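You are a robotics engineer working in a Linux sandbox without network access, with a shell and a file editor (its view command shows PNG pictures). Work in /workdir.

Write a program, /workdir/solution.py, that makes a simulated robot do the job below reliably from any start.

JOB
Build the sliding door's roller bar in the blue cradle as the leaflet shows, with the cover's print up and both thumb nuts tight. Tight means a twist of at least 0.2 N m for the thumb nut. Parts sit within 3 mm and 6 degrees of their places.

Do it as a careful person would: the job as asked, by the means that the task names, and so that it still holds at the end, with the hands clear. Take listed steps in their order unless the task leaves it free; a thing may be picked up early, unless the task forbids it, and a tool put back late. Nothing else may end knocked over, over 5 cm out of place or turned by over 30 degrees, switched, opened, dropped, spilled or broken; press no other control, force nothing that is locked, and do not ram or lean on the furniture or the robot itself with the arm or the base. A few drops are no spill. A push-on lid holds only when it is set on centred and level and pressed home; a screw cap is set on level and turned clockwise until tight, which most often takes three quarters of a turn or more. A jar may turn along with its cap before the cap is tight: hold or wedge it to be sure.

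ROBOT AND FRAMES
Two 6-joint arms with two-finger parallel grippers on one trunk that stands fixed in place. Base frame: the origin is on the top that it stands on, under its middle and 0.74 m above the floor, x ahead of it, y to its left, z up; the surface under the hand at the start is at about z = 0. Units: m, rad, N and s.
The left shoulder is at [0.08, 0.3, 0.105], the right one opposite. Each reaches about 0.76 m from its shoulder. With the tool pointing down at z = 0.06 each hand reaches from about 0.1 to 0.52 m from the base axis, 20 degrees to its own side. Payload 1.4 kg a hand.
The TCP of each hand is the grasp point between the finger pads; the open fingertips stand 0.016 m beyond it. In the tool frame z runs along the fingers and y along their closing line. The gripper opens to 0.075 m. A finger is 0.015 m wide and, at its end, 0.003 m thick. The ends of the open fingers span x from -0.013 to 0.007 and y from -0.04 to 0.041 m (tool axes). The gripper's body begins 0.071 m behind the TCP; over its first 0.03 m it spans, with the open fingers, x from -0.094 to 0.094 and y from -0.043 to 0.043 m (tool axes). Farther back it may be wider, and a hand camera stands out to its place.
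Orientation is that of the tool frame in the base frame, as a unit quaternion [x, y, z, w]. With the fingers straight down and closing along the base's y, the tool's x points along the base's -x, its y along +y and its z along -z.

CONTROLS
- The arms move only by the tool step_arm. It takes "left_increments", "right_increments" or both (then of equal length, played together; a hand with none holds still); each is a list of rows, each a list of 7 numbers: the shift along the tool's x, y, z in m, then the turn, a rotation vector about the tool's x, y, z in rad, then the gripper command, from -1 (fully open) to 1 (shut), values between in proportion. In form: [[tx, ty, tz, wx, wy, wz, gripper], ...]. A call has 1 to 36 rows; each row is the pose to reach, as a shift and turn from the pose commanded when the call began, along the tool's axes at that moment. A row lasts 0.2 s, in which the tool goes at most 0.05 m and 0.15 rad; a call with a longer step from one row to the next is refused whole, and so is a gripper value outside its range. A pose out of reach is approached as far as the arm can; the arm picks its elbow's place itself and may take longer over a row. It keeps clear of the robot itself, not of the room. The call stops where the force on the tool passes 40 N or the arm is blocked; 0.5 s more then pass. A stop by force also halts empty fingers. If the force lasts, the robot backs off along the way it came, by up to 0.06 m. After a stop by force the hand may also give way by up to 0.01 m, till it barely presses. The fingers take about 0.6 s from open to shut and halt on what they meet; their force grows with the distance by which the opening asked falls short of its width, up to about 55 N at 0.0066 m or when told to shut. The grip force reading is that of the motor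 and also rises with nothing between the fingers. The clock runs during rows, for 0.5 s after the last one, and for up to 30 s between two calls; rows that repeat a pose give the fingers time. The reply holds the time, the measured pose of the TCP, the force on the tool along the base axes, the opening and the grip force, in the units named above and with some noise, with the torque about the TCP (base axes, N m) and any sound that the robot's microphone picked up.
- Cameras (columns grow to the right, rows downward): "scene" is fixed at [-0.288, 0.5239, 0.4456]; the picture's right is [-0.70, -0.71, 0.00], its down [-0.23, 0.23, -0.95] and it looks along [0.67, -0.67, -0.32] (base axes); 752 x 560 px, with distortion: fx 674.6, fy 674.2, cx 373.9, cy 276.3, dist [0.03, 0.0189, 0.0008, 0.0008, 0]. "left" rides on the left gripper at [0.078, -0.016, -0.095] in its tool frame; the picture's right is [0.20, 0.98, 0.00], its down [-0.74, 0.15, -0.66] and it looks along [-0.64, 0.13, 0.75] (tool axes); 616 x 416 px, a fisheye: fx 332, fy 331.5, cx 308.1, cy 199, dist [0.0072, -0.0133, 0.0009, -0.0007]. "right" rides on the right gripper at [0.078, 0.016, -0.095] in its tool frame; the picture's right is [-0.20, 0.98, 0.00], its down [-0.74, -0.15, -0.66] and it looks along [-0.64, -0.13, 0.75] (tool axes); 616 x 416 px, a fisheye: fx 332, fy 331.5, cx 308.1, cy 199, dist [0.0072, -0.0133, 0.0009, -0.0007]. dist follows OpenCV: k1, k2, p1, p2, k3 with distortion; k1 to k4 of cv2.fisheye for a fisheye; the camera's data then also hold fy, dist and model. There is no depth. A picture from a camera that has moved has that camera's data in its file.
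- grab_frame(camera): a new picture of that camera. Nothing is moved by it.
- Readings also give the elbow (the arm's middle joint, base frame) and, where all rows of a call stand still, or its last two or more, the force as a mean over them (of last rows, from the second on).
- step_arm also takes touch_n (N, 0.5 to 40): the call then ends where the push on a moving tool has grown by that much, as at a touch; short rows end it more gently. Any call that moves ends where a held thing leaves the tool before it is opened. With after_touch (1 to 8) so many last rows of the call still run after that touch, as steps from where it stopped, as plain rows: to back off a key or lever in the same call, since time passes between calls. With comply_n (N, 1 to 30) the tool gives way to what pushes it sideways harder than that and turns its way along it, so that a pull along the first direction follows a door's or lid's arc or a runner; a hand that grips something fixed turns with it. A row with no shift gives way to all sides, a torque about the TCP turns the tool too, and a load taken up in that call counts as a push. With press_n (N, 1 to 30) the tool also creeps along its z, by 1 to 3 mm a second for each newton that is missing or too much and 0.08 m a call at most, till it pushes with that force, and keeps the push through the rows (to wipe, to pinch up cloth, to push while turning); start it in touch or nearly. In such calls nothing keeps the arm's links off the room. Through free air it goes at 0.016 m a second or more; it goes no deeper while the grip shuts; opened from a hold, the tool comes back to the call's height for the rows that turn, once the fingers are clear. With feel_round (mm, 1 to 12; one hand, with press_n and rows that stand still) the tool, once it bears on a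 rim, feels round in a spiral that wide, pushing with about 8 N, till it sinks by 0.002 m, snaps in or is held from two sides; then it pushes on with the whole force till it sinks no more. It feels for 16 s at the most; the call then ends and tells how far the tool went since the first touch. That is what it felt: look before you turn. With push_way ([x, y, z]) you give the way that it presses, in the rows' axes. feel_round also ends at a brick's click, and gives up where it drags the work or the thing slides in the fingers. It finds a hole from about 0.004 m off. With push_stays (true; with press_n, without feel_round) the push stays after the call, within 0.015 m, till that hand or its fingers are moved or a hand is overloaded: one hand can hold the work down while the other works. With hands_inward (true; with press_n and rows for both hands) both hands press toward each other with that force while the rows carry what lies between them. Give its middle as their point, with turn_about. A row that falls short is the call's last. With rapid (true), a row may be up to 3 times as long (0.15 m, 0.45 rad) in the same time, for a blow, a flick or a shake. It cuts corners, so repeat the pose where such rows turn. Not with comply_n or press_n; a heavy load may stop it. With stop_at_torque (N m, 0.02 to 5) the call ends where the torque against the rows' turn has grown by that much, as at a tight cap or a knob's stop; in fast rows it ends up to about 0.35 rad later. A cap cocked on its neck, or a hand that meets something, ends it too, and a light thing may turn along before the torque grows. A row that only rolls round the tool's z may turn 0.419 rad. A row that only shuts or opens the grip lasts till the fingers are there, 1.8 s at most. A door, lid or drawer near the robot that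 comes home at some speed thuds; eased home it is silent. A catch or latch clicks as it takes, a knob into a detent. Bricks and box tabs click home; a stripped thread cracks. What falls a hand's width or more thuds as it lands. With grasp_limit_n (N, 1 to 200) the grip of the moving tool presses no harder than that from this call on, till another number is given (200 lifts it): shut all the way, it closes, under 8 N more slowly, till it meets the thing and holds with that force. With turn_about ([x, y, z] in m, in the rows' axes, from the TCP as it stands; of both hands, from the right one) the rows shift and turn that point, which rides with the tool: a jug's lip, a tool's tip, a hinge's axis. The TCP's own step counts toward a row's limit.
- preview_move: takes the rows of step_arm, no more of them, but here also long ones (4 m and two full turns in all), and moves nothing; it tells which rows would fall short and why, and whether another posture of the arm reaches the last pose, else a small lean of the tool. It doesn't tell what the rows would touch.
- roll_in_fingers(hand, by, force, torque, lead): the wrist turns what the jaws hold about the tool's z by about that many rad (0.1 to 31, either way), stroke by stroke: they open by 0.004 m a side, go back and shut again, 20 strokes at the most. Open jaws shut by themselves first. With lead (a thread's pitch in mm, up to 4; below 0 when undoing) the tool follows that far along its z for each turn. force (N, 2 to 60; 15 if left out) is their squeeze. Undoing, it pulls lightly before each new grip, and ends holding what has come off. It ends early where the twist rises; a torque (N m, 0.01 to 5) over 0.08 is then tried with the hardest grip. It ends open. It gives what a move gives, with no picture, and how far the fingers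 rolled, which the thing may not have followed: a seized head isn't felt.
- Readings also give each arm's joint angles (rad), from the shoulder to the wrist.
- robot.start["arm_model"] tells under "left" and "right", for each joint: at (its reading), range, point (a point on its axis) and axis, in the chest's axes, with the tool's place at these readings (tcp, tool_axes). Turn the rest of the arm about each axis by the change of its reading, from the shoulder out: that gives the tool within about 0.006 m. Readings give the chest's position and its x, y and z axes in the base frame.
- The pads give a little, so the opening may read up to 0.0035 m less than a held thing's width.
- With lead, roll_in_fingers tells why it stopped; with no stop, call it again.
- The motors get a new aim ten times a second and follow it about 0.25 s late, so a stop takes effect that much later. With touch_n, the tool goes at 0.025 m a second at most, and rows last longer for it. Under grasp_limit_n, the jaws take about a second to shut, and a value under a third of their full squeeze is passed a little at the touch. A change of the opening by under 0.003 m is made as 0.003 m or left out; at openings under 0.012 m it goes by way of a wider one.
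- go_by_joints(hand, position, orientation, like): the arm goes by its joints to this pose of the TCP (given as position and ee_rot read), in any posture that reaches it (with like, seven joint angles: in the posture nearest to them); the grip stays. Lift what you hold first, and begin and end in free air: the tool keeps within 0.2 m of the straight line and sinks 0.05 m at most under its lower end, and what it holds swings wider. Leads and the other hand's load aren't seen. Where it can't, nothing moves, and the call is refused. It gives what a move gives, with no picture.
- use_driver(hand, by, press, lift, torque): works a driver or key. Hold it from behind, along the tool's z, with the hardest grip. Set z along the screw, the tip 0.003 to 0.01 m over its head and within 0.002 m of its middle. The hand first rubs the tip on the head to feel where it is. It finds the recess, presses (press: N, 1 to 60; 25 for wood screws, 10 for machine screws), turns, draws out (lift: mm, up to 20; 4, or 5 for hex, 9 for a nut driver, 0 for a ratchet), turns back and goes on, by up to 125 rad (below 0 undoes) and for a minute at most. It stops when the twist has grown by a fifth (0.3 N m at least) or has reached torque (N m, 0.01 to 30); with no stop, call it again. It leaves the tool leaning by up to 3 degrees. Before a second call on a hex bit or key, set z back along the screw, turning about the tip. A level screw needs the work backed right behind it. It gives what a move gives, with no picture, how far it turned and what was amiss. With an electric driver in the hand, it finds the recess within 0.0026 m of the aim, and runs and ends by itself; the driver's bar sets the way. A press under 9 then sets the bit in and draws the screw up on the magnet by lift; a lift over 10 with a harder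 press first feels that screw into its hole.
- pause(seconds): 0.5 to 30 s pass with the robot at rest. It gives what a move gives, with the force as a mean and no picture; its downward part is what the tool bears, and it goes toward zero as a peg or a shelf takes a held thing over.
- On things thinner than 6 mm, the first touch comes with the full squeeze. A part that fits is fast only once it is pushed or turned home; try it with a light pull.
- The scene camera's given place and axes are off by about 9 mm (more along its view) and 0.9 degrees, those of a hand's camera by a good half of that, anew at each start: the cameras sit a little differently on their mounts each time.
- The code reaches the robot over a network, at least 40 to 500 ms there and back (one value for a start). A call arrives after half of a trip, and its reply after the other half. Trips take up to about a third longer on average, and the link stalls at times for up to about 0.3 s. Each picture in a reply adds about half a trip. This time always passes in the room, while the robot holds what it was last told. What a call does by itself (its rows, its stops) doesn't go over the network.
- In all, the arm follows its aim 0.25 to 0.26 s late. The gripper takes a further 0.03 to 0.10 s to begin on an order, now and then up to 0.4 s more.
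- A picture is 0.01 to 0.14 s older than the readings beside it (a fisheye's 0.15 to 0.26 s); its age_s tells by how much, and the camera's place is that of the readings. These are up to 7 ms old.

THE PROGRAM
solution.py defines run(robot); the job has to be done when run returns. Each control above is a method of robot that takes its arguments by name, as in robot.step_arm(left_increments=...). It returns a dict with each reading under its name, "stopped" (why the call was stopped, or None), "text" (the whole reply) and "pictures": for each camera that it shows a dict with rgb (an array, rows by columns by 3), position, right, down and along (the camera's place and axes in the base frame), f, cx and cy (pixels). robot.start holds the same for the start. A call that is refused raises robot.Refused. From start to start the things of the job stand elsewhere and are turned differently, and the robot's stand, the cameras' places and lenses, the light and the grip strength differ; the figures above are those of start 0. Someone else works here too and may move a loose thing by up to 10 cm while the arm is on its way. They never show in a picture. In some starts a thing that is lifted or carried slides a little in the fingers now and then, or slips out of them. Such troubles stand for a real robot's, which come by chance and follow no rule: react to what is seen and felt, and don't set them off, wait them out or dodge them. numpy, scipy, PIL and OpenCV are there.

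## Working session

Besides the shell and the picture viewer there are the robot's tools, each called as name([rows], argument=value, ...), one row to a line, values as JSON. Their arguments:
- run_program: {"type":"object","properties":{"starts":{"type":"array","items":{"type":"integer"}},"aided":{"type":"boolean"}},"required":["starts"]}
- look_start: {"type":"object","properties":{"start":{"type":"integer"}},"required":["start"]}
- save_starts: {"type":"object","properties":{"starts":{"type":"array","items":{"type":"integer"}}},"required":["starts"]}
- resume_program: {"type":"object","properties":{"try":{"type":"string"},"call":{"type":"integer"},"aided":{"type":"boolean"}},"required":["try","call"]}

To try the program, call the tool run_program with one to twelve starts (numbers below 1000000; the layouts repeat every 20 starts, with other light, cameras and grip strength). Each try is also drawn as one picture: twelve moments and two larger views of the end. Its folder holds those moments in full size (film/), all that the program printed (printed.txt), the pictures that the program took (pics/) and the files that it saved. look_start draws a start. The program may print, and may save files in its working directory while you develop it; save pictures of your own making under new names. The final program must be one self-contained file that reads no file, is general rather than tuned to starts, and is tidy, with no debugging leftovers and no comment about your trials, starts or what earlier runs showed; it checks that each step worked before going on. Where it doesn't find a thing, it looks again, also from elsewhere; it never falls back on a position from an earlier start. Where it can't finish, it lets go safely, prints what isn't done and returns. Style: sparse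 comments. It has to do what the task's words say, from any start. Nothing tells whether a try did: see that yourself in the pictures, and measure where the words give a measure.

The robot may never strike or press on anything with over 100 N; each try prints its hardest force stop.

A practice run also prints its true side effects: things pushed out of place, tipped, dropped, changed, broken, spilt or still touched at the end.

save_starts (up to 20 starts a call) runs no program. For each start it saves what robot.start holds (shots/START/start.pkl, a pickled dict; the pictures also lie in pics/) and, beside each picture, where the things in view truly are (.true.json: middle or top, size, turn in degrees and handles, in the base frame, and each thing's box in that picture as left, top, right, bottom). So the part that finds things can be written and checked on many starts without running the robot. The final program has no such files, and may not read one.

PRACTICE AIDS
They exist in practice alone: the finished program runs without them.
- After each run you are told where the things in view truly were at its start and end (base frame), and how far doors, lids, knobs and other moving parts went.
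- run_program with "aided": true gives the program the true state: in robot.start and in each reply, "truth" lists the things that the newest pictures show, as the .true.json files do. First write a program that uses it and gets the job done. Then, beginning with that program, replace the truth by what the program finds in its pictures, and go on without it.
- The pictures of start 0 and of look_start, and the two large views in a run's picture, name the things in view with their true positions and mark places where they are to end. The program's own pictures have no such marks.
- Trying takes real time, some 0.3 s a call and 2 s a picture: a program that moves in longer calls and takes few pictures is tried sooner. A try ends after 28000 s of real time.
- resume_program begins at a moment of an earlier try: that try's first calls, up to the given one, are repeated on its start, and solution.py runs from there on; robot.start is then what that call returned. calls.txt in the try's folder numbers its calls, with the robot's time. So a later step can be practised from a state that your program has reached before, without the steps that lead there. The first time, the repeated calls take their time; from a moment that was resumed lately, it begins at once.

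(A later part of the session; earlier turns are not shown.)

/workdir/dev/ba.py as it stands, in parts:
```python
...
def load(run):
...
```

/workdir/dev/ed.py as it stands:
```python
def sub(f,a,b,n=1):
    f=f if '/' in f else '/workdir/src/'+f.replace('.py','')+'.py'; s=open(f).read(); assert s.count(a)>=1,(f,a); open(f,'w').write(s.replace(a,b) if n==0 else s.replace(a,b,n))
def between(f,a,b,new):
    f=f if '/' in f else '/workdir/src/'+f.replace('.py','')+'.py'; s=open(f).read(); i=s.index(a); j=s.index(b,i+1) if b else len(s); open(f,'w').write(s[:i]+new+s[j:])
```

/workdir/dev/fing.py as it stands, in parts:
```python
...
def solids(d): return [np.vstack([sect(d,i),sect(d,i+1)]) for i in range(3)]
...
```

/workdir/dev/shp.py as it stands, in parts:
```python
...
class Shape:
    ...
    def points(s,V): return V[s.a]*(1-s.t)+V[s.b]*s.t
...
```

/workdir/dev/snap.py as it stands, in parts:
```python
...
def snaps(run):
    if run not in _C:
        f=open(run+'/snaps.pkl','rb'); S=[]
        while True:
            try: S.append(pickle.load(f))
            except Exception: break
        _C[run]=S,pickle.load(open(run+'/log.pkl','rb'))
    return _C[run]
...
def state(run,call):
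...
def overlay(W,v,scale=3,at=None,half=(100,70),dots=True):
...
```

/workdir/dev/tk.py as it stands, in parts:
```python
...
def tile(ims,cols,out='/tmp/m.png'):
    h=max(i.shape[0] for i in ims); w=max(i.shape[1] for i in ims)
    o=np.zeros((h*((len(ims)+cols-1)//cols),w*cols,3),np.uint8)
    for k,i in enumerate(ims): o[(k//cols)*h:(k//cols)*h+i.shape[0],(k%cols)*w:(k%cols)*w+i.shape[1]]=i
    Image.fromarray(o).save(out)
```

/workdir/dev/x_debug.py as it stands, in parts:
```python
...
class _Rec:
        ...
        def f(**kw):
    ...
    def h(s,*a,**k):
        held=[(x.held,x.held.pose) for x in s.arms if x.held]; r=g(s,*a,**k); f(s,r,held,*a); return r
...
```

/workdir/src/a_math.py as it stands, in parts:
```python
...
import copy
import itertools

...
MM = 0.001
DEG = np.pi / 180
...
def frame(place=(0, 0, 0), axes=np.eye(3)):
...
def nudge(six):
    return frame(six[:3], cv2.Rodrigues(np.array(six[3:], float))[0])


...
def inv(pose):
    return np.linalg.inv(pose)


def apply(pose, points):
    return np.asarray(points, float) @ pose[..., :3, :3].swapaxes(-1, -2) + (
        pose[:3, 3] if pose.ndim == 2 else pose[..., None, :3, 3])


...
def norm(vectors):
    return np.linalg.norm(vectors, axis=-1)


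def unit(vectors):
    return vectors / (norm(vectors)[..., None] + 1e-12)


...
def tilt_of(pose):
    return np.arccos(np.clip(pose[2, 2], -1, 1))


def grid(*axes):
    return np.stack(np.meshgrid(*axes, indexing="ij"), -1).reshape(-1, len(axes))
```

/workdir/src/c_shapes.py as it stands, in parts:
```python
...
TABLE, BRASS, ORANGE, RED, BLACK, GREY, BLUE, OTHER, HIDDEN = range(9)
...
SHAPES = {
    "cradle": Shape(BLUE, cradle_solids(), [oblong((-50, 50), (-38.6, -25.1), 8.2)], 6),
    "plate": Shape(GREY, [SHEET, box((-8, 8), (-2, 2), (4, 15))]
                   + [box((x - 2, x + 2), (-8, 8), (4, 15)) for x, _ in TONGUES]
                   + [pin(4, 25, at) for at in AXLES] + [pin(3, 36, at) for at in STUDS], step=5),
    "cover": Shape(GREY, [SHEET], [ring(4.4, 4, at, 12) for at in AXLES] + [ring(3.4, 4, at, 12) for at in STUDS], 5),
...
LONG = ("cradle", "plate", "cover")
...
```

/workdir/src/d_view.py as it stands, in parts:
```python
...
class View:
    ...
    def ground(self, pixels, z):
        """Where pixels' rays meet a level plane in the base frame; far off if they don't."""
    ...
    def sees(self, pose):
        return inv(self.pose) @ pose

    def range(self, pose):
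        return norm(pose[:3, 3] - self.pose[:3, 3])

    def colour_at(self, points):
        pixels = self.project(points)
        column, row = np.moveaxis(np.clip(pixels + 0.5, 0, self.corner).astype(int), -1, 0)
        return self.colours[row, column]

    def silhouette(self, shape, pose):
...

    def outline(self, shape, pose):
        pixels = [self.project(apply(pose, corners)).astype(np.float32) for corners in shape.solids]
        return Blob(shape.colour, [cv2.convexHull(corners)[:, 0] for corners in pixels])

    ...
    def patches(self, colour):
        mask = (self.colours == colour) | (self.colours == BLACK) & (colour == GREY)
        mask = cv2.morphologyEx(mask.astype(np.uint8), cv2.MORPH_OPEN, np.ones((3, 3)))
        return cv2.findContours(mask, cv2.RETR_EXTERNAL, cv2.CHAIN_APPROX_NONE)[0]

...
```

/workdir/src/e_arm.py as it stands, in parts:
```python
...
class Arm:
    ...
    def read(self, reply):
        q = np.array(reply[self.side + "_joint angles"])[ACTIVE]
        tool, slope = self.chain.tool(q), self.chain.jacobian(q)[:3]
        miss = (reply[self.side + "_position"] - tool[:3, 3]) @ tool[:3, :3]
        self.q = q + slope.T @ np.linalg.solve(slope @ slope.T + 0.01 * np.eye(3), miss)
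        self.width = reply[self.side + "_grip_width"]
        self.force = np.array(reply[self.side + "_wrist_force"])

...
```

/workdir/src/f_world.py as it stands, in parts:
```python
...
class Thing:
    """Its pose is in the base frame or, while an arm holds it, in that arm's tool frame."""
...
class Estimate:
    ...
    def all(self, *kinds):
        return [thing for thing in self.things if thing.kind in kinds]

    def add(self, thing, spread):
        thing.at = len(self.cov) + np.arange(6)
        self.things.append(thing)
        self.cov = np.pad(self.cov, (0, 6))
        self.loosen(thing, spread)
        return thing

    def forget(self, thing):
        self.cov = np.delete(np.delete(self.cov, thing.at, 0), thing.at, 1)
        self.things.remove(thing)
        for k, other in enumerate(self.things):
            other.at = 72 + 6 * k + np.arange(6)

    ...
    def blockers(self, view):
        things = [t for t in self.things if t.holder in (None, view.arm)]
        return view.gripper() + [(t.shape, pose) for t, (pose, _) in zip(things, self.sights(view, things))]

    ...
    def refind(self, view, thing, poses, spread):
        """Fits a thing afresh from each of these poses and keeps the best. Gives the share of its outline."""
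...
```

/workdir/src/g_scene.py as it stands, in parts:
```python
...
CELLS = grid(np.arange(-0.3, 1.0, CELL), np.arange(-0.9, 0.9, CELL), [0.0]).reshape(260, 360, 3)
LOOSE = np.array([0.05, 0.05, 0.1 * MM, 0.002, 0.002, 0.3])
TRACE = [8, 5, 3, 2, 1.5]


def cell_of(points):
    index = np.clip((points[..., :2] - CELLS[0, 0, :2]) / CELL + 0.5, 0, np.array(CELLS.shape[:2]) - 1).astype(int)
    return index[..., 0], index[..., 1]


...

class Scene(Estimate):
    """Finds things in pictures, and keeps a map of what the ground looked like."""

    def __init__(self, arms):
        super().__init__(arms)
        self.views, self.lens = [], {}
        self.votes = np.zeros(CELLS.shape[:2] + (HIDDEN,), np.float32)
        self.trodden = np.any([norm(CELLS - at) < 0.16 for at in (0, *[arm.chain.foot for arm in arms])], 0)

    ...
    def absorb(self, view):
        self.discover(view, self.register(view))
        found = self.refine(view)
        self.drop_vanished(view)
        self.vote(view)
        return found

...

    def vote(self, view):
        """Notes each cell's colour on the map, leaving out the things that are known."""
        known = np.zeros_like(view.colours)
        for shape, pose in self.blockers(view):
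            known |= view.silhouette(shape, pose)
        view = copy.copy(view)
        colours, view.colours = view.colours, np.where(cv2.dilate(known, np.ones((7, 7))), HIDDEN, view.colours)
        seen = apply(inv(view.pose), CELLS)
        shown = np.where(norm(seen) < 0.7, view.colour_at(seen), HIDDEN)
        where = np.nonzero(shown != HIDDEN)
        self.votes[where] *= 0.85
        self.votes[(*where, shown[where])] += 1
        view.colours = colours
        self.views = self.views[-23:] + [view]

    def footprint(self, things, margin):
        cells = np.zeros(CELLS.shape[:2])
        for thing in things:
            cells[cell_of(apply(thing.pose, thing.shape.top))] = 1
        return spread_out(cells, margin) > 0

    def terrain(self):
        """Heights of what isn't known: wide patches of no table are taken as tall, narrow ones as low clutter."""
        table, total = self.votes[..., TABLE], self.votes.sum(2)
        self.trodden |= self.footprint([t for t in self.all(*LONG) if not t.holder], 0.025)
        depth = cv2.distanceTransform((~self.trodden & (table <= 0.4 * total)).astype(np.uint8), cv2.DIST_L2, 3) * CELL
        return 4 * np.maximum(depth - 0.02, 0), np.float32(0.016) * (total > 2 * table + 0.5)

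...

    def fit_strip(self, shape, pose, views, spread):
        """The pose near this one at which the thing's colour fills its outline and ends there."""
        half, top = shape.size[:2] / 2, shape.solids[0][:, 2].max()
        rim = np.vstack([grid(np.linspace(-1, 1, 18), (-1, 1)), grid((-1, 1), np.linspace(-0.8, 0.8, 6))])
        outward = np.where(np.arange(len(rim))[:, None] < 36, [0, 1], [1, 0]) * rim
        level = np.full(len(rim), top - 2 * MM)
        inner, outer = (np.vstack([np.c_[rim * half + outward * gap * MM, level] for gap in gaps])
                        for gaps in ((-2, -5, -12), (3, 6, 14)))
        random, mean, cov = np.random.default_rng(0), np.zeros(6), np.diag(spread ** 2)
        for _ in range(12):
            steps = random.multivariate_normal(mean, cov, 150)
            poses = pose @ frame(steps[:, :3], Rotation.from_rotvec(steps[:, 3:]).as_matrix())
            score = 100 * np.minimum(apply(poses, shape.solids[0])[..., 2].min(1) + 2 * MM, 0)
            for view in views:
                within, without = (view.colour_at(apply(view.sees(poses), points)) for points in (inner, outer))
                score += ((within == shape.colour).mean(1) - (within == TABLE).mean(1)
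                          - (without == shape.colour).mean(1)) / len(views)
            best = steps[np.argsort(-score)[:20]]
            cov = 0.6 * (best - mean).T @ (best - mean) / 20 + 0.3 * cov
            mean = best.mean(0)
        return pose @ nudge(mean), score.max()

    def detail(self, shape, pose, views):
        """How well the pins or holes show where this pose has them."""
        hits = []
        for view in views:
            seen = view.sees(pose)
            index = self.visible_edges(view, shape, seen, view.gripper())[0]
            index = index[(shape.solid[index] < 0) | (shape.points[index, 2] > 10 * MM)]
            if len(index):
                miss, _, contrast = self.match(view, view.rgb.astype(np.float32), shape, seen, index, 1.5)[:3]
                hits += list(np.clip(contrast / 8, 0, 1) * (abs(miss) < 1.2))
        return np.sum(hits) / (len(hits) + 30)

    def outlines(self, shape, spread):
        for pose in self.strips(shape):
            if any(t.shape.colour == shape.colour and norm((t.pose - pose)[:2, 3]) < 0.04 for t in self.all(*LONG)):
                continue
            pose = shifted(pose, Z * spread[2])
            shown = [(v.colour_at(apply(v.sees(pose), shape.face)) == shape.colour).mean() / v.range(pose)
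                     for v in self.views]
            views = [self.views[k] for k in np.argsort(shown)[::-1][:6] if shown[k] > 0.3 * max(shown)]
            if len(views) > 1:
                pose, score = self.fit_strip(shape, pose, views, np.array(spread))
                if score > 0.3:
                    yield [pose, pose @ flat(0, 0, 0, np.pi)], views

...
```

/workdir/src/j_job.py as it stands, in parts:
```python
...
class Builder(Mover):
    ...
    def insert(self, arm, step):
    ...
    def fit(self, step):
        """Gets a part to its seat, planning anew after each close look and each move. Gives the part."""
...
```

run_program(starts=[82,85,88,90,93,96], aided=true)

```text
start 82: the program ran to its end; ended at 1432 s after 638 calls; force stops 0; side effects: none; picture: runs/030_start82/film.png
truly, at the start (base frame, m): axle plate middle [0.334, 0.41, 0.018], turned 45.0 degrees; flanged bush middle [0.602, 0.297, 0.008], turned 13.0 degrees; grooved wheel middle [0.384, -0.418, 0.006], turned -29.0 degrees; flanged bush middle [0.073, 0.455, 0.008], turned -72.0 degrees; grooved wheel middle [0.402, -0.253, 0.006], turned -40.0 degrees; flanged bush middle [0.429, 0.08, 0.008], turned 8.0 degrees; grooved wheel middle [0.229, -0.049, 0.006], turned -75.0 degrees; flanged bush middle [0.486, 0.093, 0.008], turned -50.0 degrees; grooved wheel middle [0.172, -0.326, 0.006], turned 76.0 degrees; end buffer middle [0.298, 0.442, 0.008], turned -135.0 degrees; track guide middle [0.379, -0.172, 0.008], turned 13.0 degrees; cover plate middle [0.485, -0.15, 0.016], turned -87.0 degrees; thumb nut middle [0.212, 0.079, 0.007], turned -22.0 degrees; thumb nut middle [0.307, -0.291, 0.007], turned 13.0 degrees; plate rest middle [0.454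, 0.242, 0.007], turned -91.0 degrees; plate rest middle [0.485, -0.15, 0.007], turned -87.0 degrees
truly, at the end (base frame, m): axle plate middle [0.329, 0.05, 0.042], turned -90.0 degrees; flanged bush middle [0.634, 0.432, 0.008], turned -120.0 degrees; grooved wheel middle [0.319, 0.005, 0.036], turned 40.0 degrees; grooved wheel middle [0.319, 0.094, 0.036], turned 19.0 degrees; grooved wheel middle [0.32, 0.154, 0.036], turned -102.0 degrees; grooved wheel middle [0.32, -0.055, 0.034], turned 51.0 degrees; end buffer middle [0.33, -0.093, 0.036], turned -90.0 degrees; end buffer middle [0.329, 0.192, 0.036], turned 90.0 degrees; track guide middle [0.32, 0.049, 0.036], turned -90.0 degrees; cover plate middle [0.33, 0.051, 0.046], turned -90.0 degrees; thumb nut middle [0.242, 0.091, 0.014], turned 72.0 degrees; thumb nut middle [0.341, 0.125, 0.061], turned 71.0 degrees; plate rest middle [0.454, 0.241, 0.007], turned -91.0 degrees; plate rest middle [0.486, -0.15, 0.007], turned -87.0 degrees
failed bush@[105 -10]
failed nut@[75 12]
The roller bar is built and both nuts are tight.
calls 638 pics 174 sim 1432 cpu 96

start 85: the program ran to its end; ended at 1685 s after 704 calls; force stops 0; side effects: none; picture: runs/030_start85/film.png
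truly, at the start (base frame, m): axle plate middle [0.412, 0.184, 0.022], turned 145.0 degrees; flanged bush middle [0.451, -0.049, 0.008], turned 9.0 degrees; grooved wheel middle [0.3, -0.354, 0.006], turned -118.0 degrees; flanged bush middle [0.191, -0.03, 0.008], turned 165.0 degrees; grooved wheel middle [0.15, -0.107, 0.006], turned 79.0 degrees; flanged bush middle [0.392, 0.395, 0.008], turned 166.0 degrees; grooved wheel middle [0.241, -0.206, 0.006], turned -94.0 degrees; grooved wheel middle [0.265, -0.434, 0.006], turned -158.0 degrees; spacer sleeve middle [0.204, 0.058, 0.008], turned 120.0 degrees; end buffer middle [0.095, 0.134, 0.008], turned -91.0 degrees; spacer sleeve middle [0.166, 0.34, 0.008], turned -40.0 degrees; track guide middle [0.251, -0.092, 0.008], turned 149.0 degrees; cover plate middle [0.48, -0.232, 0.016], turned -102.0 degrees; thumb nut middle [0.392, -0.256, 0.007], turned 34.0 degrees; thumb nut middle [0.372, -0.406, 0.007], turned 42.0 degrees; plate rest middle [0.48, -0.232, 0.007], turned -102.0 degrees
truly, at the end (base frame, m): 
failed bush@[ 45 -10]
failed bush@[105 -10]
failed wheel@[-105  -10]
failed wheel@[105 -10]
failed spacer@[75 12]
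failed buffer@[142   0]
failed cover@[0 0]
failed nut@[75 12]
The roller bar is built and both nuts are tight.
calls 704 pics 206 sim 1685 cpu 129

start 88: the program ran to its end; ended at 1774 s after 771 calls; force stops 0; side effects: none; picture: runs/030_start88/film.png
truly, at the start (base frame, m): axle plate middle [0.256, -0.111, 0.023], turned 102.0 degrees; flanged bush middle [0.352, 0.151, 0.008], turned -47.0 degrees; grooved wheel middle [0.275, -0.479, 0.006], turned 93.0 degrees; flanged bush middle [0.101, 0.025, 0.008], turned -108.0 degrees; grooved wheel middle [0.206, -0.365, 0.006], turned -42.0 degrees; flanged bush middle [0.502, 0.108, 0.008], turned 171.0 degrees; grooved wheel middle [0.233, -0.28, 0.006], turned -169.0 degrees; flanged bush middle [0.124, 0.069, 0.008], turned 149.0 degrees; grooved wheel middle [0.369, -0.681, 0.006], turned 71.0 degrees; spacer sleeve middle [0.115, 0.169, 0.008], turned 171.0 degrees; end buffer middle [0.396, 0.002, 0.008], turned -178.0 degrees; spacer sleeve middle [0.202, 0.102, 0.008], turned -160.0 degrees; end buffer middle [0.407, 0.191, 0.008], turned 114.0 degrees; track guide middle [0.182, -0.606, 0.008], turned -105.0 degrees; cover plate middle [0.442, -0.329, 0.016], turned -95.0 degrees; thumb nut middle [0.175, -0.42, 0.007], turned 11.0 degrees
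truly, at the end (base frame, m): axle plate middle [0.33, -0.25, 0.042], turned -90.0 degrees; flanged bush middle [0.365, 0.081, 0.008], turned 10.0 degrees; grooved wheel middle [0.319, -0.295, 0.034], turned 66.0 degrees; grooved wheel middle [0.319, -0.144, 0.036], turned 33.0 degrees; grooved wheel middle [0.319, -0.205, 0.036], turned -133.0 degrees; flanged bush middle [0.162, 0.037, 0.008], turned -66.0 degrees; grooved wheel middle [0.391, -0.432, 0.014], turned -4.0 degrees; end buffer middle [0.39, -0.13, 0.011], turned 90.0 degrees; spacer sleeve middle [0.24, -0.328, 0.007], turned -29.0 degrees; end buffer middle [0.33, -0.108, 0.036], turned 90.0 degrees; track guide middle [0.386, -0.357, 0.018], turned -173.0 degrees; cover plate middle [0.329, -0.251, 0.045], turned -90.0 degrees; thumb nut middle [0.342, -0.175, 0.061], turned 72.0 degrees; thumb nut middle [0.342, -0.325, 0.061], turned 62.0 degrees; plate rest middle [0.442, -0.329, 0.007], turned -95.0 degrees; plate rest middle [0.46, -0.05, 0.007], turned -90.0 degrees
failed bush@[ 45 -10]
failed bush@[105 -10]
failed wheel@[105 -10]
failed spacer@[75 12]
failed guide@[0 0]
failed buffer@[142   0]
failed cover@[0 0]
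The roller bar is built and both nuts are tight.
calls 771 pics 233 sim 1774 cpu 133

start 90: the program ran to its end; ended at 1665 s after 816 calls; force stops 0; side effects: none; picture: runs/030_start90/film.png
truly, at the start (base frame, m): axle plate middle [0.347, 0.535, 0.029], turned -118.0 degrees; flanged bush middle [0.148, 0.284, 0.008], turned 55.0 degrees; grooved wheel middle [0.141, -0.166, 0.006], turned -39.0 degrees; flanged bush middle [0.163, 0.18, 0.008], turned 4.0 degrees; grooved wheel middle [0.185, -0.298, 0.006], turned -77.0 degrees; flanged bush middle [0.167, 0.121, 0.008], turned -39.0 degrees; grooved wheel middle [0.325, -0.215, 0.006], turned -34.0 degrees; flanged bush middle [0.26, 0.392, 0.008], turned 47.0 degrees; grooved wheel middle [0.225, -0.12, 0.006], turned -133.0 degrees; spacer sleeve middle [0.209, 0.153, 0.008], turned -91.0 degrees; end buffer middle [0.253, 0.535, 0.008], turned -104.0 degrees; spacer sleeve middle [0.21, 0.394, 0.008], turned -80.0 degrees; end buffer middle [0.383, 0.597, 0.008], turned -121.0 degrees; track guide middle [0.244, 0.253, 0.008], turned 151.0 degrees; cover plate middle [0.46, -0.081, 0.016], turned -93.0 degrees; thumb nut middle [0.101, 0.013, 0.007], turned -140.0 degrees
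truly, at the end (base frame, m): 
failed bush@[105 -10]
failed wheel@[105 -10]
failed spacer@[75 12]
failed guide@[0 0]
failed cover@[0 0]
failed nut@[-75  12]
failed nut@[75 12]
The roller bar is built and both nuts are tight.
calls 816 pics 238 sim 1665 cpu 113

start 93: the program ran to its end; ended at 1634 s after 694 calls; force stops 0; side effects: none; picture: runs/030_start93/film.png
truly, at the start (base frame, m): axle plate middle [0.212, 0.171, 0.018], turned -103.0 degrees; flanged bush middle [0.422, 0.24, 0.008], turned -121.0 degrees; grooved wheel middle [0.351, -0.462, 0.006], turned 106.0 degrees; flanged bush middle [0.256, -0.158, 0.008], turned -80.0 degrees; grooved wheel middle [0.16, -0.306, 0.006], turned 55.0 degrees; flanged bush middle [0.185, -0.14, 0.008], turned -155.0 degrees; grooved wheel middle [0.311, -0.544, 0.006], turned 64.0 degrees; flanged bush middle [0.429, -0.061, 0.008], turned -95.0 degrees; grooved wheel middle [0.236, -0.253, 0.006], turned -115.0 degrees; spacer sleeve middle [0.417, 0.401, 0.008], turned 11.0 degrees; end buffer middle [0.206, -0.084, 0.008], turned 10.0 degrees; spacer sleeve middle [0.341, 0.156, 0.008], turned -156.0 degrees; track guide middle [0.507, -0.095, 0.008], turned 165.0 degrees; cover plate middle [0.426, -0.29, 0.016], turned -87.0 degrees; thumb nut middle [0.23, -0.319, 0.007], turned -26.0 degrees; thumb nut middle [0.5, -0.245, 0.007], turned -173.0 degrees
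truly, at the end (base frame, m): axle plate middle [0.33, -0.1, 0.042], turned -90.0 degrees; grooved wheel middle [0.319, -0.056, 0.036], turned 106.0 degrees; grooved wheel middle [0.32, -0.206, 0.034], turned 117.0 degrees; flanged bush middle [0.319, 0.004, 0.036], turned 152.0 degrees; grooved wheel middle [0.32, -0.146, 0.034], turned 106.0 degrees; flanged bush middle [0.309, -0.093, 0.036], turned -10.0 degrees; grooved wheel middle [0.319, 0.004, 0.036], turned -71.0 degrees; spacer sleeve middle [0.537, 0.278, 0.007], turned 24.0 degrees; end buffer middle [0.329, 0.042, 0.036], turned -90.0 degrees; end buffer middle [0.33, -0.243, 0.036], turned 90.0 degrees; track guide middle [0.239, -0.156, 0.008], turned -29.0 degrees; cover plate middle [0.387, -0.17, 0.007], turned -90.0 degrees; thumb nut middle [0.342, -0.175, 0.061], turned -10.0 degrees; thumb nut middle [0.341, -0.025, 0.061], turned -128.0 degrees; plate rest middle [0.437, -0.293, 0.007], turned -95.0 degrees; leaflet middle [0.669, -0.1, 0.133], turned -90.0 degrees
failed bush@[ 45 -10]
failed bush@[105 -10]
failed spacer@[75 12]
failed guide@[0 0]
failed cover@[0 0]
failed nut@[75 12]
The roller bar is built and both nuts are tight.
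calls 694 pics 196 sim 1634 cpu 112

start 96: the program ran to its end; ended at 2086 s after 894 calls; force stops 0; side effects: none; picture: runs/030_start96/film.png
truly, at the start (base frame, m): axle plate middle [0.39, 0.328, 0.019], turned 165.0 degrees; flanged bush middle [0.288, 0.081, 0.008], turned -142.0 degrees; grooved wheel middle [0.196, -0.209, 0.006], turned -37.0 degrees; flanged bush middle [0.481, -0.101, 0.008], turned 61.0 degrees; grooved wheel middle [0.192, -0.34, 0.006], turned -126.0 degrees; flanged bush middle [0.265, 0.328, 0.008], turned 64.0 degrees; grooved wheel middle [0.327, -0.366, 0.006], turned -9.0 degrees; flanged bush middle [0.348, 0.188, 0.008], turned 117.0 degrees; grooved wheel middle [0.313, -0.492, 0.006], turned -59.0 degrees; spacer sleeve middle [0.184, 0.01, 0.008], turned 76.0 degrees; end buffer middle [0.162, -0.062, 0.008], turned 100.0 degrees; spacer sleeve middle [0.106, 0.14, 0.008], turned 46.0 degrees; end buffer middle [0.585, 0.119, 0.008], turned 110.0 degrees; track guide middle [0.227, -0.46, 0.008], turned 72.0 degrees; cover plate middle [0.464, -0.352, 0.016], turned -90.0 degrees; thumb nut middle [0.396, -0.325, 0.007], turned 14.0 degrees
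truly, at the end (base frame, m): 
failed bush@[ 45 -10]
failed bush@[105 -10]
failed wheel@[ 45 -10]
failed wheel@[105 -10]
failed spacer@[-75  12]
failed spacer@[75 12]
failed buffer@[-142    0]
failed buffer@[142   0]
failed cover@[0 0]
failed nut@[75 12]
The roller bar is built and both nuts are tight.
calls 894 pics 302 sim 2086 cpu 201
```

```bash
cd /workdir; cat > dev/drops.py <<'E'
import sys,pickle,numpy as np,re
NAME={'axle plate':'plate','cover plate':'cover','track guide':'guide','flanged bush':'bush','grooved wheel':'wheel','spacer sleeve':'spacer','end buffer':'buffer','thumb nut':'nut'}
def drops(run):
    L=pickle.load(open(run+'/log.pkl','rb')); log=open(run+'/log.txt').read()
    for m in re.finditer(r'FAULT (\w+) row (\d+) #(\d+) T\[(.*)\]',log):
        kind,c,p=m[1],int(m[3]),np.array(m[4].split(),float)/1e3
        old=[np.array(t['centre']) for n,k,d in L[:c] for t in d.get('truth') or [] if NAME.get(t['name'])==kind]; hit=None
        for i in range(c,min(c+25,len(L))):
            new=[t for t in L[i][2].get('truth') or [] if NAME.get(t['name'])==kind and all(np.linalg.norm(o-t['centre'])>0.002 for o in old)]
            if new: hit=i,min(new,key=lambda t:np.linalg.norm(p-t['centre'])); break
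        yield kind,int(m[2]),c,p,hit
if __name__=='__main__':
    for run in sys.argv[1:]:
        print(run[-2:],' | '.join('%s r%d #%d '%(k[:3],r,c)+('?' if not h else 'd%d z%d t%d'%(1e3*np.linalg.norm((p-h[1]['centre'])[:2]),h[1]['centre'][2]*1e3,h[1]['tilt'])) for k,r,c,p,h in drops(run)))
E
python3 dev/drops.py runs/030*; grep -h -A12 Traceback runs/030*/log.txt | grep Error | sort | uniq -c
```

```text
82 pla r12 #57 d193 z22 t1 | bus r5 #93 d76 z8 t0 | bus r3 #122 d81 z8 t0 | bus r8 #152 d360 z8 t103 | whe r12 #241 d173 z6 t180 | whe r6 #275 d148 z6 t0 | whe r5 #307 d97 z6 t180 | whe r16 #337 d203 z6 t180 | spa r13 #389 ? | spa r3 #424 d53 z8 t180 | gui r12 #460 d81 z8 t0 | buf r8 #493 d124 z8 t0 | buf r3 #524 d75 z8 t0 | cov r15 #557 d180 z6 t9 | nut r6 #592 d130 z14 t90
85 pla r14 #45 d62 z22 t1 | bus r5 #108 d157 z8 t103 | bus r6 #137 d7 z8 t174 | whe r14 #246 d118 z35 t4 | whe r5 #308 d99 z6 t0 | whe r10 #346 d232 z6 t0 | whe r12 #375 d126 z46 t90 | spa r12 #411 d71 z48 t4 | gui r8 #470 d10 z8 t0 | buf r5 #505 d59 z11 t90 | cov r6 #578 d204 z9 t18 | nut r3 #608 d136 z7 t0 | nut r10 #638 d120 z10 t168
88 pla r13 #55 d80 z23 t14 | bus r3 #93 d111 z8 t103 | bus r5 #124 d93 z8 t103 | whe r3 #300 d62 z6 t0 | whe r8 #331 d323 z6 t0 | whe r16 #366 d191 z14 t151 | spa r5 #415 d156 z7 t90 | spa r3 #446 d124 z7 t90 | gui r18 #550 d185 z18 t90 | buf r7 #605 d46 z8 t0 | buf r8 #641 d174 z11 t168 | cov r13 #683 d28 z45 t1 | nut r3 #720 d268 z35 t1 | nut r8 #749 ?
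90 pla r7 #58 d146 z19 t0 | bus r18 #95 d168 z8 t0 | bus r2 #126 d110 z8 t0 | bus r9 #155 d28 z36 t0 | whe r3 #214 d193 z27 t0 | whe r8 #246 d198 z6 t0 | whe r11 #280 d142 z6 t0 | whe r16 #325 d98 z45 t47 | spa r4 #362 d106 z8 t0 | spa r12 #391 d14 z36 t0 | gui r8 #429 d27 z8 t0 | buf r5 #531 d87 z8 t0 | buf r17 #562 d256 z8 t180 | cov r5 #595 d178 z16 t0 | nut r11 #672 d135 z71 t2 | nut r17 #740 ?
93 pla r11 #59 d165 z24 t17 | bus r2 #91 d25 z8 t0 | bus r16 #123 d74 z36 t103 | bus r9 #163 d162 z8 t103 | whe r4 #250 d54 z6 t0 | whe r10 #281 d205 z6 t0 | whe r10 #317 d153 z6 t180 | whe r4 #349 d98 z6 t180 | spa r11 #405 d311 z7 t90 | gui r7 #457 d63 z8 t0 | buf r14 #521 ? | buf r7 #555 d173 z8 t0 | cov r12 #587 d183 z7 t11 | nut r7 #620 d105 z7 t0 | nut r16 #651 d65 z61 t0
96 pla r18 #45 d278 z23 t2 | bus r7 #90 d100 z8 t103 | bus r18 #125 d138 z8 t0 | bus r4 #157 d110 z8 t103 | whe r10 #263 d79 z6 t0 | whe r11 #295 d151 z11 t162 | whe r16 #326 d24 z34 t0 | spa r11 #431 d91 z35 t90 | spa r17 #500 d64 z36 t0 | gui r5 #544 d79 z8 t0 | buf r15 #594 d104 z44 t115 | buf r18 #685 d329 z8 t0 | cov r8 #727 d187 z16 t12 | nut r10 #837 ?
```

```bash
cd /workdir; for r in 85 93 96 90; do echo "== $r"; awk '/FAULT cover/{p=1} /fit nut/{p=0} p' runs/030_start$r/log.txt | grep -v "travel\|arrive.*True" | sed 's/  */ /g; s/jump \[[^]]*\]//' | cut -c1-120 | grep "cover\|False\|None" | head -9; done; rm -f /tmp/m.png; ls runs/030_start85/film | tail -3; cat dev/mont.py | head -12
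```

```text
== 85
 FAULT cover row 6 #578 T[314 -11 85]
 -> False 
 plan cover@[0 0] -> (inf cover[ 448 -162 8] L 0 T[ 443 -168 20] None) pitch -41 lean 18 width 46
 look R -> {cover:1.00} #592 
 look R -> {nut:1.00 nut:0.13 cover:0.60} #598 
 -> None 
== 93
 FAULT cover row 12 #587 T[244 -48 86]
 -> False 
 plan cover@[0 0] -> (inf cover[ 367 -169 5] L 0 T[ 369 -177 17] None) pitch -43 lean -11 width 46
 look R -> {plate:0.81 cradle:0.80 cover:0.99} #595 
 -> None 
== 96
 FAULT cover row 8 #727 T[ 317 -109 90]
 -> False 
 plan cover@[0 0] -> (4.46 cover[ 425 -254 14] R 19 T[ 423 -254 27] None) pitch 3 lean -10 width 46
 look R -> {cover:0.99 cradle:0.39 plate:0.83} #735 
 plan cover@[0 0] -> (4.29 cover[ 425 -254 14] R 19 T[ 422 -254 27] None) pitch 3 lean -10 width 46
 [1814 #735] grasp (4.29 cover[ 425 -254 14] R 19 T[ 422 -254 27] None)
 -> cover(held) width 45.4
 [1823 #739] insert R cover@[0 0]
 look R -> {cover:0.94 cradle:0.81 guide:0.90} #741  slid [-0.1 -0. 0. 0.2 -0.3 -0. ]
== 90
 FAULT cover row 5 #595 T[383 88 75]
 -> False 
 plan cover@[0 0] -> (8.17 cover[469 -69 13] R 22 T[469 -73 27] None) pitch 25 lean 0 width 46
 look R -> {cover:1.00 buffer:0.93 cradle:0.95} #603 
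 plan cover@[0 0] -> (8 cover[468 -69 13] R 22 T[468 -73 28] None) pitch 25 lean 0 width 46
 [1258 #603] grasp (8 cover[468 -69 13] R 22 T[468 -73 28] None)
 -> cover(held) width 45.1
 [1266 #607] insert R cover@[0 0]
 look R -> {cover:0.98 cradle:1.00 guide:1.00} #609  slid [ 0.2 0.1 -0.2 -0.2 -0. 0.1]
09_1214s.png
10_1503s.png
11_1685s.png
import sys
from PIL import Image
def mont(files,out,cols=2,rot=False,scale=1,crop=None):
    ims=[Image.open(f).convert('RGB') for f in files]
    if crop: ims=[i.crop(crop) for i in ims]
    if rot: ims=[i.rotate(180) for i in ims]
    if scale!=1: ims=[i.resize((int(i.width*scale),int(i.height*scale)),Image.LANCZOS) for i in ims]
    w=max(i.width for i in ims);h=max(i.height for i in ims)
    im=Image.new('RGB',(w*cols,h*((len(ims)+cols-1)//cols)))
    for k,i in enumerate(ims): im.paste(i,((k%cols)*w,(k//cols)*h))
    im.save(out)
if __name__=='__main__':
```

```bash
cd /workdir; cat dev/snap.py dev/lib.py
```

```text
"""snap helpers: state(run,call) -> (scene, view) as before that picture was absorbed"""
import sys; sys.path.insert(0,'/workdir/dev')
from lib import *
_C={}; RES=1
def snaps(run):
    if run not in _C:
        f=open(run+'/snaps.pkl','rb'); S=[]
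        while True:
            try: S.append(pickle.load(f))
            except Exception: break
        _C[run]=S,pickle.load(open(run+'/log.pkl','rb'))
    return _C[run]
def pic(run,k,side):
    return np.array(Image.open(sorted(glob.glob('%s/pics/*_%s.png'%(run,side)),key=lambda f:int(f.split('/')[-1].split('_')[0]))[k-os.path.exists(run+'/dump_0_fit.pkl')*RES]).convert('RGB'))
def state(run,call):
    S,L=snaps(run); c,side,k,b=[s for s in S if s[0]==call][-1]; d=pickle.loads(b)
    arms=[Arm(L[0][2],s) for s in('left','right')] if 'arm_model' in L[0][2] and len(L[0][2]['pictures'])>1 else dump(glob.glob(run+'/dump_0_fit.pkl')[0])[0].arms; W=Scene(arms); A={a.side:a for a in arms}
    for a,x in zip(arms,d['arms']): vars(a).update(x)
    W.cov=d['cov'].astype(float)
    for x in d['things']:
        t=Thing(x['kind'],x['pose']); vars(t).update(x); t.setbacks=collections.Counter(); t.holder=A.get(x['holder']); W.things.append(t)
        if t.holder: t.holder.held=t
    v=View.__new__(View); vars(v).update(d['view']); v.arm=A[side]; v.rgb=pic(run,k,side); v.classify(); return W,v
def dump(f):
    class P(pickle.Unpickler):
        def persistent_load(s,k): return globals()[k[6:]] if k.startswith('class ') else SHAPES.get(k)
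        def find_class(s,m,n): return globals()[n] if n in('Builder','Arm','Chain','Scene','Thing','View','Blob','Step','Plan') else super().find_class(m,n)
    r=P(open(f,'rb')).load()
    for t in r[0].scene.things: vars(t).setdefault('given_up',False)
    for a in r[0].arms: vars(a).setdefault('headings',[-50,-30,-15,0,12])
    return r
def overlay(W,v,scale=3,at=None,half=(100,70),dots=True):
    im=cv2.resize(np.ascontiguousarray(v.rgb),None,fx=scale,fy=scale,interpolation=cv2.INTER_CUBIC); B=W.blockers(v)
    for sh,T in B if dots else []:
        i,o=W.visible_edges(v,sh,T,B)
        for (u,w),oo in zip(v.project(apply(T,sh.points[i])),o):
            if oo or sh not in(PALM,*FINGERS.values()): cv2.circle(im,(int(((u+.5)*scale-.5)*16),int(((w+.5)*scale-.5)*16)),max(12,5*scale),(0,255,0) if oo else (255,0,255),-1,cv2.LINE_AA,4)
    if at is not None:
        u,w=np.clip(v.project(apply(inv(v.pose),at)),half,v.corner-half).astype(int); im=im[(w-half[1])*scale:(w+half[1])*scale,(u-half[0])*scale:(u+half[0])*scale]
    return np.ascontiguousarray(im[::-1,::-1])
def tcp(v): return apply(v.arm.hand_at(v.q,v.slack),PAD)
if __name__=='__main__':
    a=sys.argv; run=a[1]; scale=int(a[2]); ims=[]; raw='raw' in a
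    for c in [x for x in a[3:] if x.isdigit()]:
        W,v=state(run,int(c)); f=W.absorb(v); print(c,' '.join('%s:%.2f'%(t.kind,x) for t,x in f.items()))
        ims.append(overlay(W,v,scale,tcp(v) if scale>1 else None,(320//scale,220//scale),not raw))
    tile(ims,2)
import glob,pickle,os,sys,time,json
from PIL import Image
for _f in sorted(glob.glob('/workdir/src/[a-z]_*.py')): exec(compile(open(_f).read(),_f,'exec'))
np.set_printoptions(precision=2,suppress=True,linewidth=200)
U=np.r_[[1e3]*3,[1/DEG]*3]
def tile(ims,cols,out='/tmp/m.png'):
    h=max(i.shape[0] for i in ims); w=max(i.shape[1] for i in ims)
    o=np.zeros((h*((len(ims)+cols-1)//cols),w*cols,3),np.uint8)
    for k,i in enumerate(ims): o[(k//cols)*h:(k//cols)*h+i.shape[0],(k%cols)*w:(k%cols)*w+i.shape[1]]=i
    Image.fromarray(o).save(out)
```

```bash
cd /workdir; python3 - <<'E'
import sys; sys.path.insert(0,'dev')
from ed import *
sub('d_view','''    def outline(self, shape, pose):''','''    def without(self, parts):
        """The same view with these (shape, pose) pairs blanked out."""
        known = np.zeros_like(self.colours)
        for part in parts:
            known |= self.silhouette(*part)
        view = copy.copy(self)
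        view.colours = np.where(cv2.dilate(known, np.ones((7, 7))), HIDDEN, self.colours)
        return view

    def outline(self, shape, pose):''')
between('g_scene','    def vote(self','    def footprint','''    def vote(self, view):
        """Notes each cell's colour on the map, leaving out the things that are known."""
        seen = apply(inv(view.pose), CELLS)
        shown = np.where(norm(seen) < 0.7, view.without(self.blockers(view)).colour_at(seen), HIDDEN)
        where = np.nonzero(shown != HIDDEN)
        self.votes[where] *= 0.85
        self.votes[(*where, shown[where])] += 1
        self.views = self.views[-23:] + [copy.copy(view)]

''')
between('g_scene','    def fit_strip(self','    def detail','')
sub('g_scene','self.fit_strip(shape, pose, views, np.array(spread))','fit_colour(shape, pose, views, spread)')
sub('g_scene','''class Scene(''','''@functools.cache
def probes(shape):
    """Points just within a shape's outline, and points beyond it."""
    if shape.radius < 0.1:
        rim = shape.points[shape.sharp & (shape.solid >= 0)]
        rim = rim[::1 + len(rim) // 80]
        outward, gaps = unit(rim - shape.middle), ([-0.8], [2, 5])
    else:
        rim = np.vstack([grid(np.linspace(-1, 1, 18), (-1, 1), [1]), grid((-1, 1), np.linspace(-0.8, 0.8, 6), [1])])
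        outward, gaps = np.where(np.arange(len(rim))[:, None] < 36, Y, X) * rim, ([-2, -5, -12], [3, 6, 14])
        rim = rim * np.r_[shape.size[:2] / 2, shape.solids[0][:, 2].max() - 2 * MM]
    return [np.vstack([rim + outward * gap * MM for gap in side]) for side in gaps]


def colour_score(shape, poses, views):
    """How well the thing's colour fills its outline at each pose, and ends there."""
    score = 100 * np.minimum(apply(poses, np.vstack(shape.solids[:3]))[..., 2].min(1) + 2 * MM, 0)
    for view in views:
        within, beyond = (view.colour_at(apply(view.sees(poses), points)) for points in probes(shape))
        score += ((within == shape.colour).mean(1) - (within == TABLE).mean(1)
                  - (beyond == shape.colour).mean(1)) / len(views)
    return score


def fit_colour(shape, pose, views, spread):
    """The best pose by colour near this one, and its score."""
    random, mean, cov = np.random.default_rng(0), np.zeros(6), np.diag(np.square(spread))
    for _ in range(12):
        steps = random.multivariate_normal(mean, cov, 150)
        score = colour_score(shape, pose @ frame(steps[:, :3], Rotation.from_rotvec(steps[:, 3:]).as_matrix()), views)
        best = steps[np.argsort(-score)[:20]]
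        cov = 0.6 * (best - mean).T @ (best - mean) / 20 + 0.3 * cov
        mean = best.mean(0)
    return pose @ nudge(mean), score.max()


class Scene(''')
sub('a_math','import itertools','import functools\nimport itertools')
open('src/g_scene.py','a').write('''
    def stray_poses(self, shape):
        """For each patch of a shape's colour in the last picture that nothing accounts for: its likeliest poses."""
        views = [view.without(part for part in self.blockers(view) if part[0].colour == shape.colour)
                 for view in self.views[:-6:-1]]
        tall = self.terrain()[0]
        for contour in views[0].patches(shape.colour) if views else ():
            places = views[0].ground(contour.mean((0, 1)), np.arange(7, 72, 4) * MM)
            distance = norm(places[0] - views[0].pose[:3, 3])
            size = cv2.contourArea(contour) / (views[0].focal[0] * shape.radius / distance) ** 2
            if distance > 0.45 or not 0.4 < size < 6 or tall[cell_of(places)].min() > 0:
                continue
            shown = [view for view in views if (view.colour_at(apply(inv(view.pose), places)) == shape.colour).any()]
            poses = (frame(places[:, None], TUMBLES) @ frame(-shape.middle)).reshape(-1, 4, 4)
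            if len(shown) > 1:
                starts = poses[np.argsort(-colour_score(shape, poses, shown[:3]))[:8]]
                fits = [fit_colour(shape, pose, shown[:3], [2 * MM] * 3 + [0.2] * 3) for pose in starts]
                yield sorted(fits, key=lambda fit: -fit[1])
''')
sub('g_scene','TRACE = [8, 5, 3, 2, 1.5]','TRACE = [8, 5, 3, 2, 1.5]\nTUMBLES = Rotation.random(250, 0).as_matrix()')
E
cat > dev/t40.py <<'E'
from snap import *
from drops import drops,NAME
ims=[]
for run in sys.argv[2:]:
  S,L=snaps(run)
  for kind,row,c,p,hit in drops(run):
    if kind in LONG or kind not in sys.argv[1] or hit and hit[1]['tilt'] in (0,180) and hit[1]['centre'][2]<0.009: continue
    calls=[]
    for s in S:
        if s[0]>c+1 and len(calls)<4 and s[0]<c+16: calls.append(s[0])
    V=[]; t=hit and hit[1]; print(run[-2:],kind,c,t and ((np.array(t['centre'])*1e3),t['tilt']),end=' ')
    for k in calls:
        W,v=state(run,k); W.trodden[:]=True; W.absorb(v)
        for u in V: u.arm=[a for a in W.arms if a.side==u.arm.side][0]
        V.append(v); W.views=list(V); sh=SHAPES[kind]; t0=time.time(); ok=0
        for fits in list(W.stray_poses(sh)):
            th=W.add(Thing(kind,fits[0][0]),np.zeros(6)); sc=fits[0][1]
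            share=W.refind(v,th,[f[0] for f in fits if f[1]>sc-0.1],[2*MM]*3+[.1,.1,.1*sh.sided]); m=apply(th.pose,sh.middle)
            if sc>0.15: print('\n     #%d'%k,(m*1e3).round(),'tilt %d (%d) score %.2f share %.2f %.1fs'%(tilt_of(th.pose)/DEG,tilt_of(fits[0][0])/DEG,sc,share,time.time()-t0),end=''); ims.append(overlay(W,v,3,m,(32,28)))
            ok|=share>0.7 and sc>0.3; W.forget(th)
        if ok: break
    print()
tile(ims,7)
E
OMP_NUM_THREADS=1 python3 dev/t40.py bush,spacer runs/030*
```

```text
82 bush 152 (array([634., 432.,   8.]), 103) 
82 spacer 389 None 
     #404 [421. -17.  45.] tilt 39 (39) score 0.28 share 0.14 0.4s
85 bush 108 (array([280., -44.,   8.]), 103) 
85 bush 137 (array([195., 134.,   8.]), 174) 
85 spacer 411 (array([315.,  19.,  48.]), 4) 
     #417 [316.  25.  44.] tilt 55 (129) score 0.66 share 0.90 0.6s
88 bush 93 (array([162.,  37.,   8.]), 103) 
88 bush 124 (array([365.,  81.,   8.]), 103) 
     #132 [370.  86.   7.] tilt 119 (113) score 0.59 share 1.00 0.7s
88 spacer 415 (array([272.,  85.,   7.]), 90) 
     #429 [394.  -4.   9.] tilt 37 (45) score 0.39 share 0.80 0.8s
     #429 [ 443. -211.    8.] tilt 70 (72) score 0.27 share 0.53 1.1s
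88 spacer 446 (array([289.,  72.,   7.]), 90) 
     #453 [400. 180.  15.] tilt 123 (123) score 0.65 share 0.50 0.3s
     #460 [ 383. -238.   65.] tilt 97 (97) score 0.16 share 0.47 0.8s
90 bush 155 (array([322., 124.,  36.]), 0) 
     #161 [334. 123.  26.] tilt 92 (102) score 0.66 share 0.67 0.5s
     #163 [339. 122.  25.] tilt 97 (102) score 0.64 share 0.79 0.7s
90 spacer 391 (array([339.,  89.,  36.]), 0) 
     #397 [361.  85.  27.] tilt 55 (101) score 0.54 share 1.00 0.5s
93 bush 123 (array([315., -91.,  36.]), 103) 
     #129 [301. -95.  31.] tilt 132 (132) score 0.70 share 0.56 0.5s
     #131 [300. -95.  32.] tilt 103 (132) score 0.59 share 1.00 0.6s
93 bush 163 (array([396.,  76.,   8.]), 103) 
     #169 [296. -94.  37.] tilt 114 (109) score 0.61 share 0.97 0.8s
     #169 [381.  72.   7.] tilt 103 (93) score 0.69 share 1.00 1.1s
93 spacer 405 (array([537., 278.,   7.]), 90) 
     #414 [520. 272.   8.] tilt 115 (125) score 0.38 share 0.67 1.5s
     #414 [ 402. -141.    9.] tilt 24 (30) score 0.44 share 0.58 1.6s
     #414 [ 375. -199.    8.] tilt 80 (43) score 0.28 share 0.89 1.9s
     #420 [ 377. -183.   20.] tilt 34 (34) score 0.31 share 0.21 0.9s
     #420 [ 396. -132.   15.] tilt 42 (40) score 0.34 share 0.64 1.0s
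96 bush 90 (array([281.,  75.,   8.]), 103) 
96 bush 157 (array([ 413., -143.,    8.]), 103) 
     #168 [271.  80.   6.] tilt 103 (96) score 0.58 share 1.00 0.6s
96 spacer 431 (array([334., -66.,  35.]), 90) 
     #437 [324. -64.  37.] tilt 84 (89) score 0.74 share 0.80 0.8s
     #437 [ 442. -210.    9.] tilt 55 (52) score 0.23 share 0.60 1.1s
96 spacer 500 (array([ 342., -225.,   36.]), 0) 
     #506 [ 438. -325.   17.] tilt 101 (101) score 0.17 share 0.25 1.9s
     #506 [ 445. -270.   10.] tilt 40 (40) score 0.50 share 0.03 2.0s
     #506 [ 447. -221.    8.] tilt 88 (88) score 0.20 share 0.13 2.2s
     #506 [ 346. -218.   31.] tilt 31 (40) score 0.79 share 1.00 2.5s
     #506 [333. -55.  26.] tilt 142 (140) score 0.83 share 0.86 2.8s
     #506 [ 277. -299.   15.] tilt 32 (29) score 0.41 share 1.00 3.1s
```

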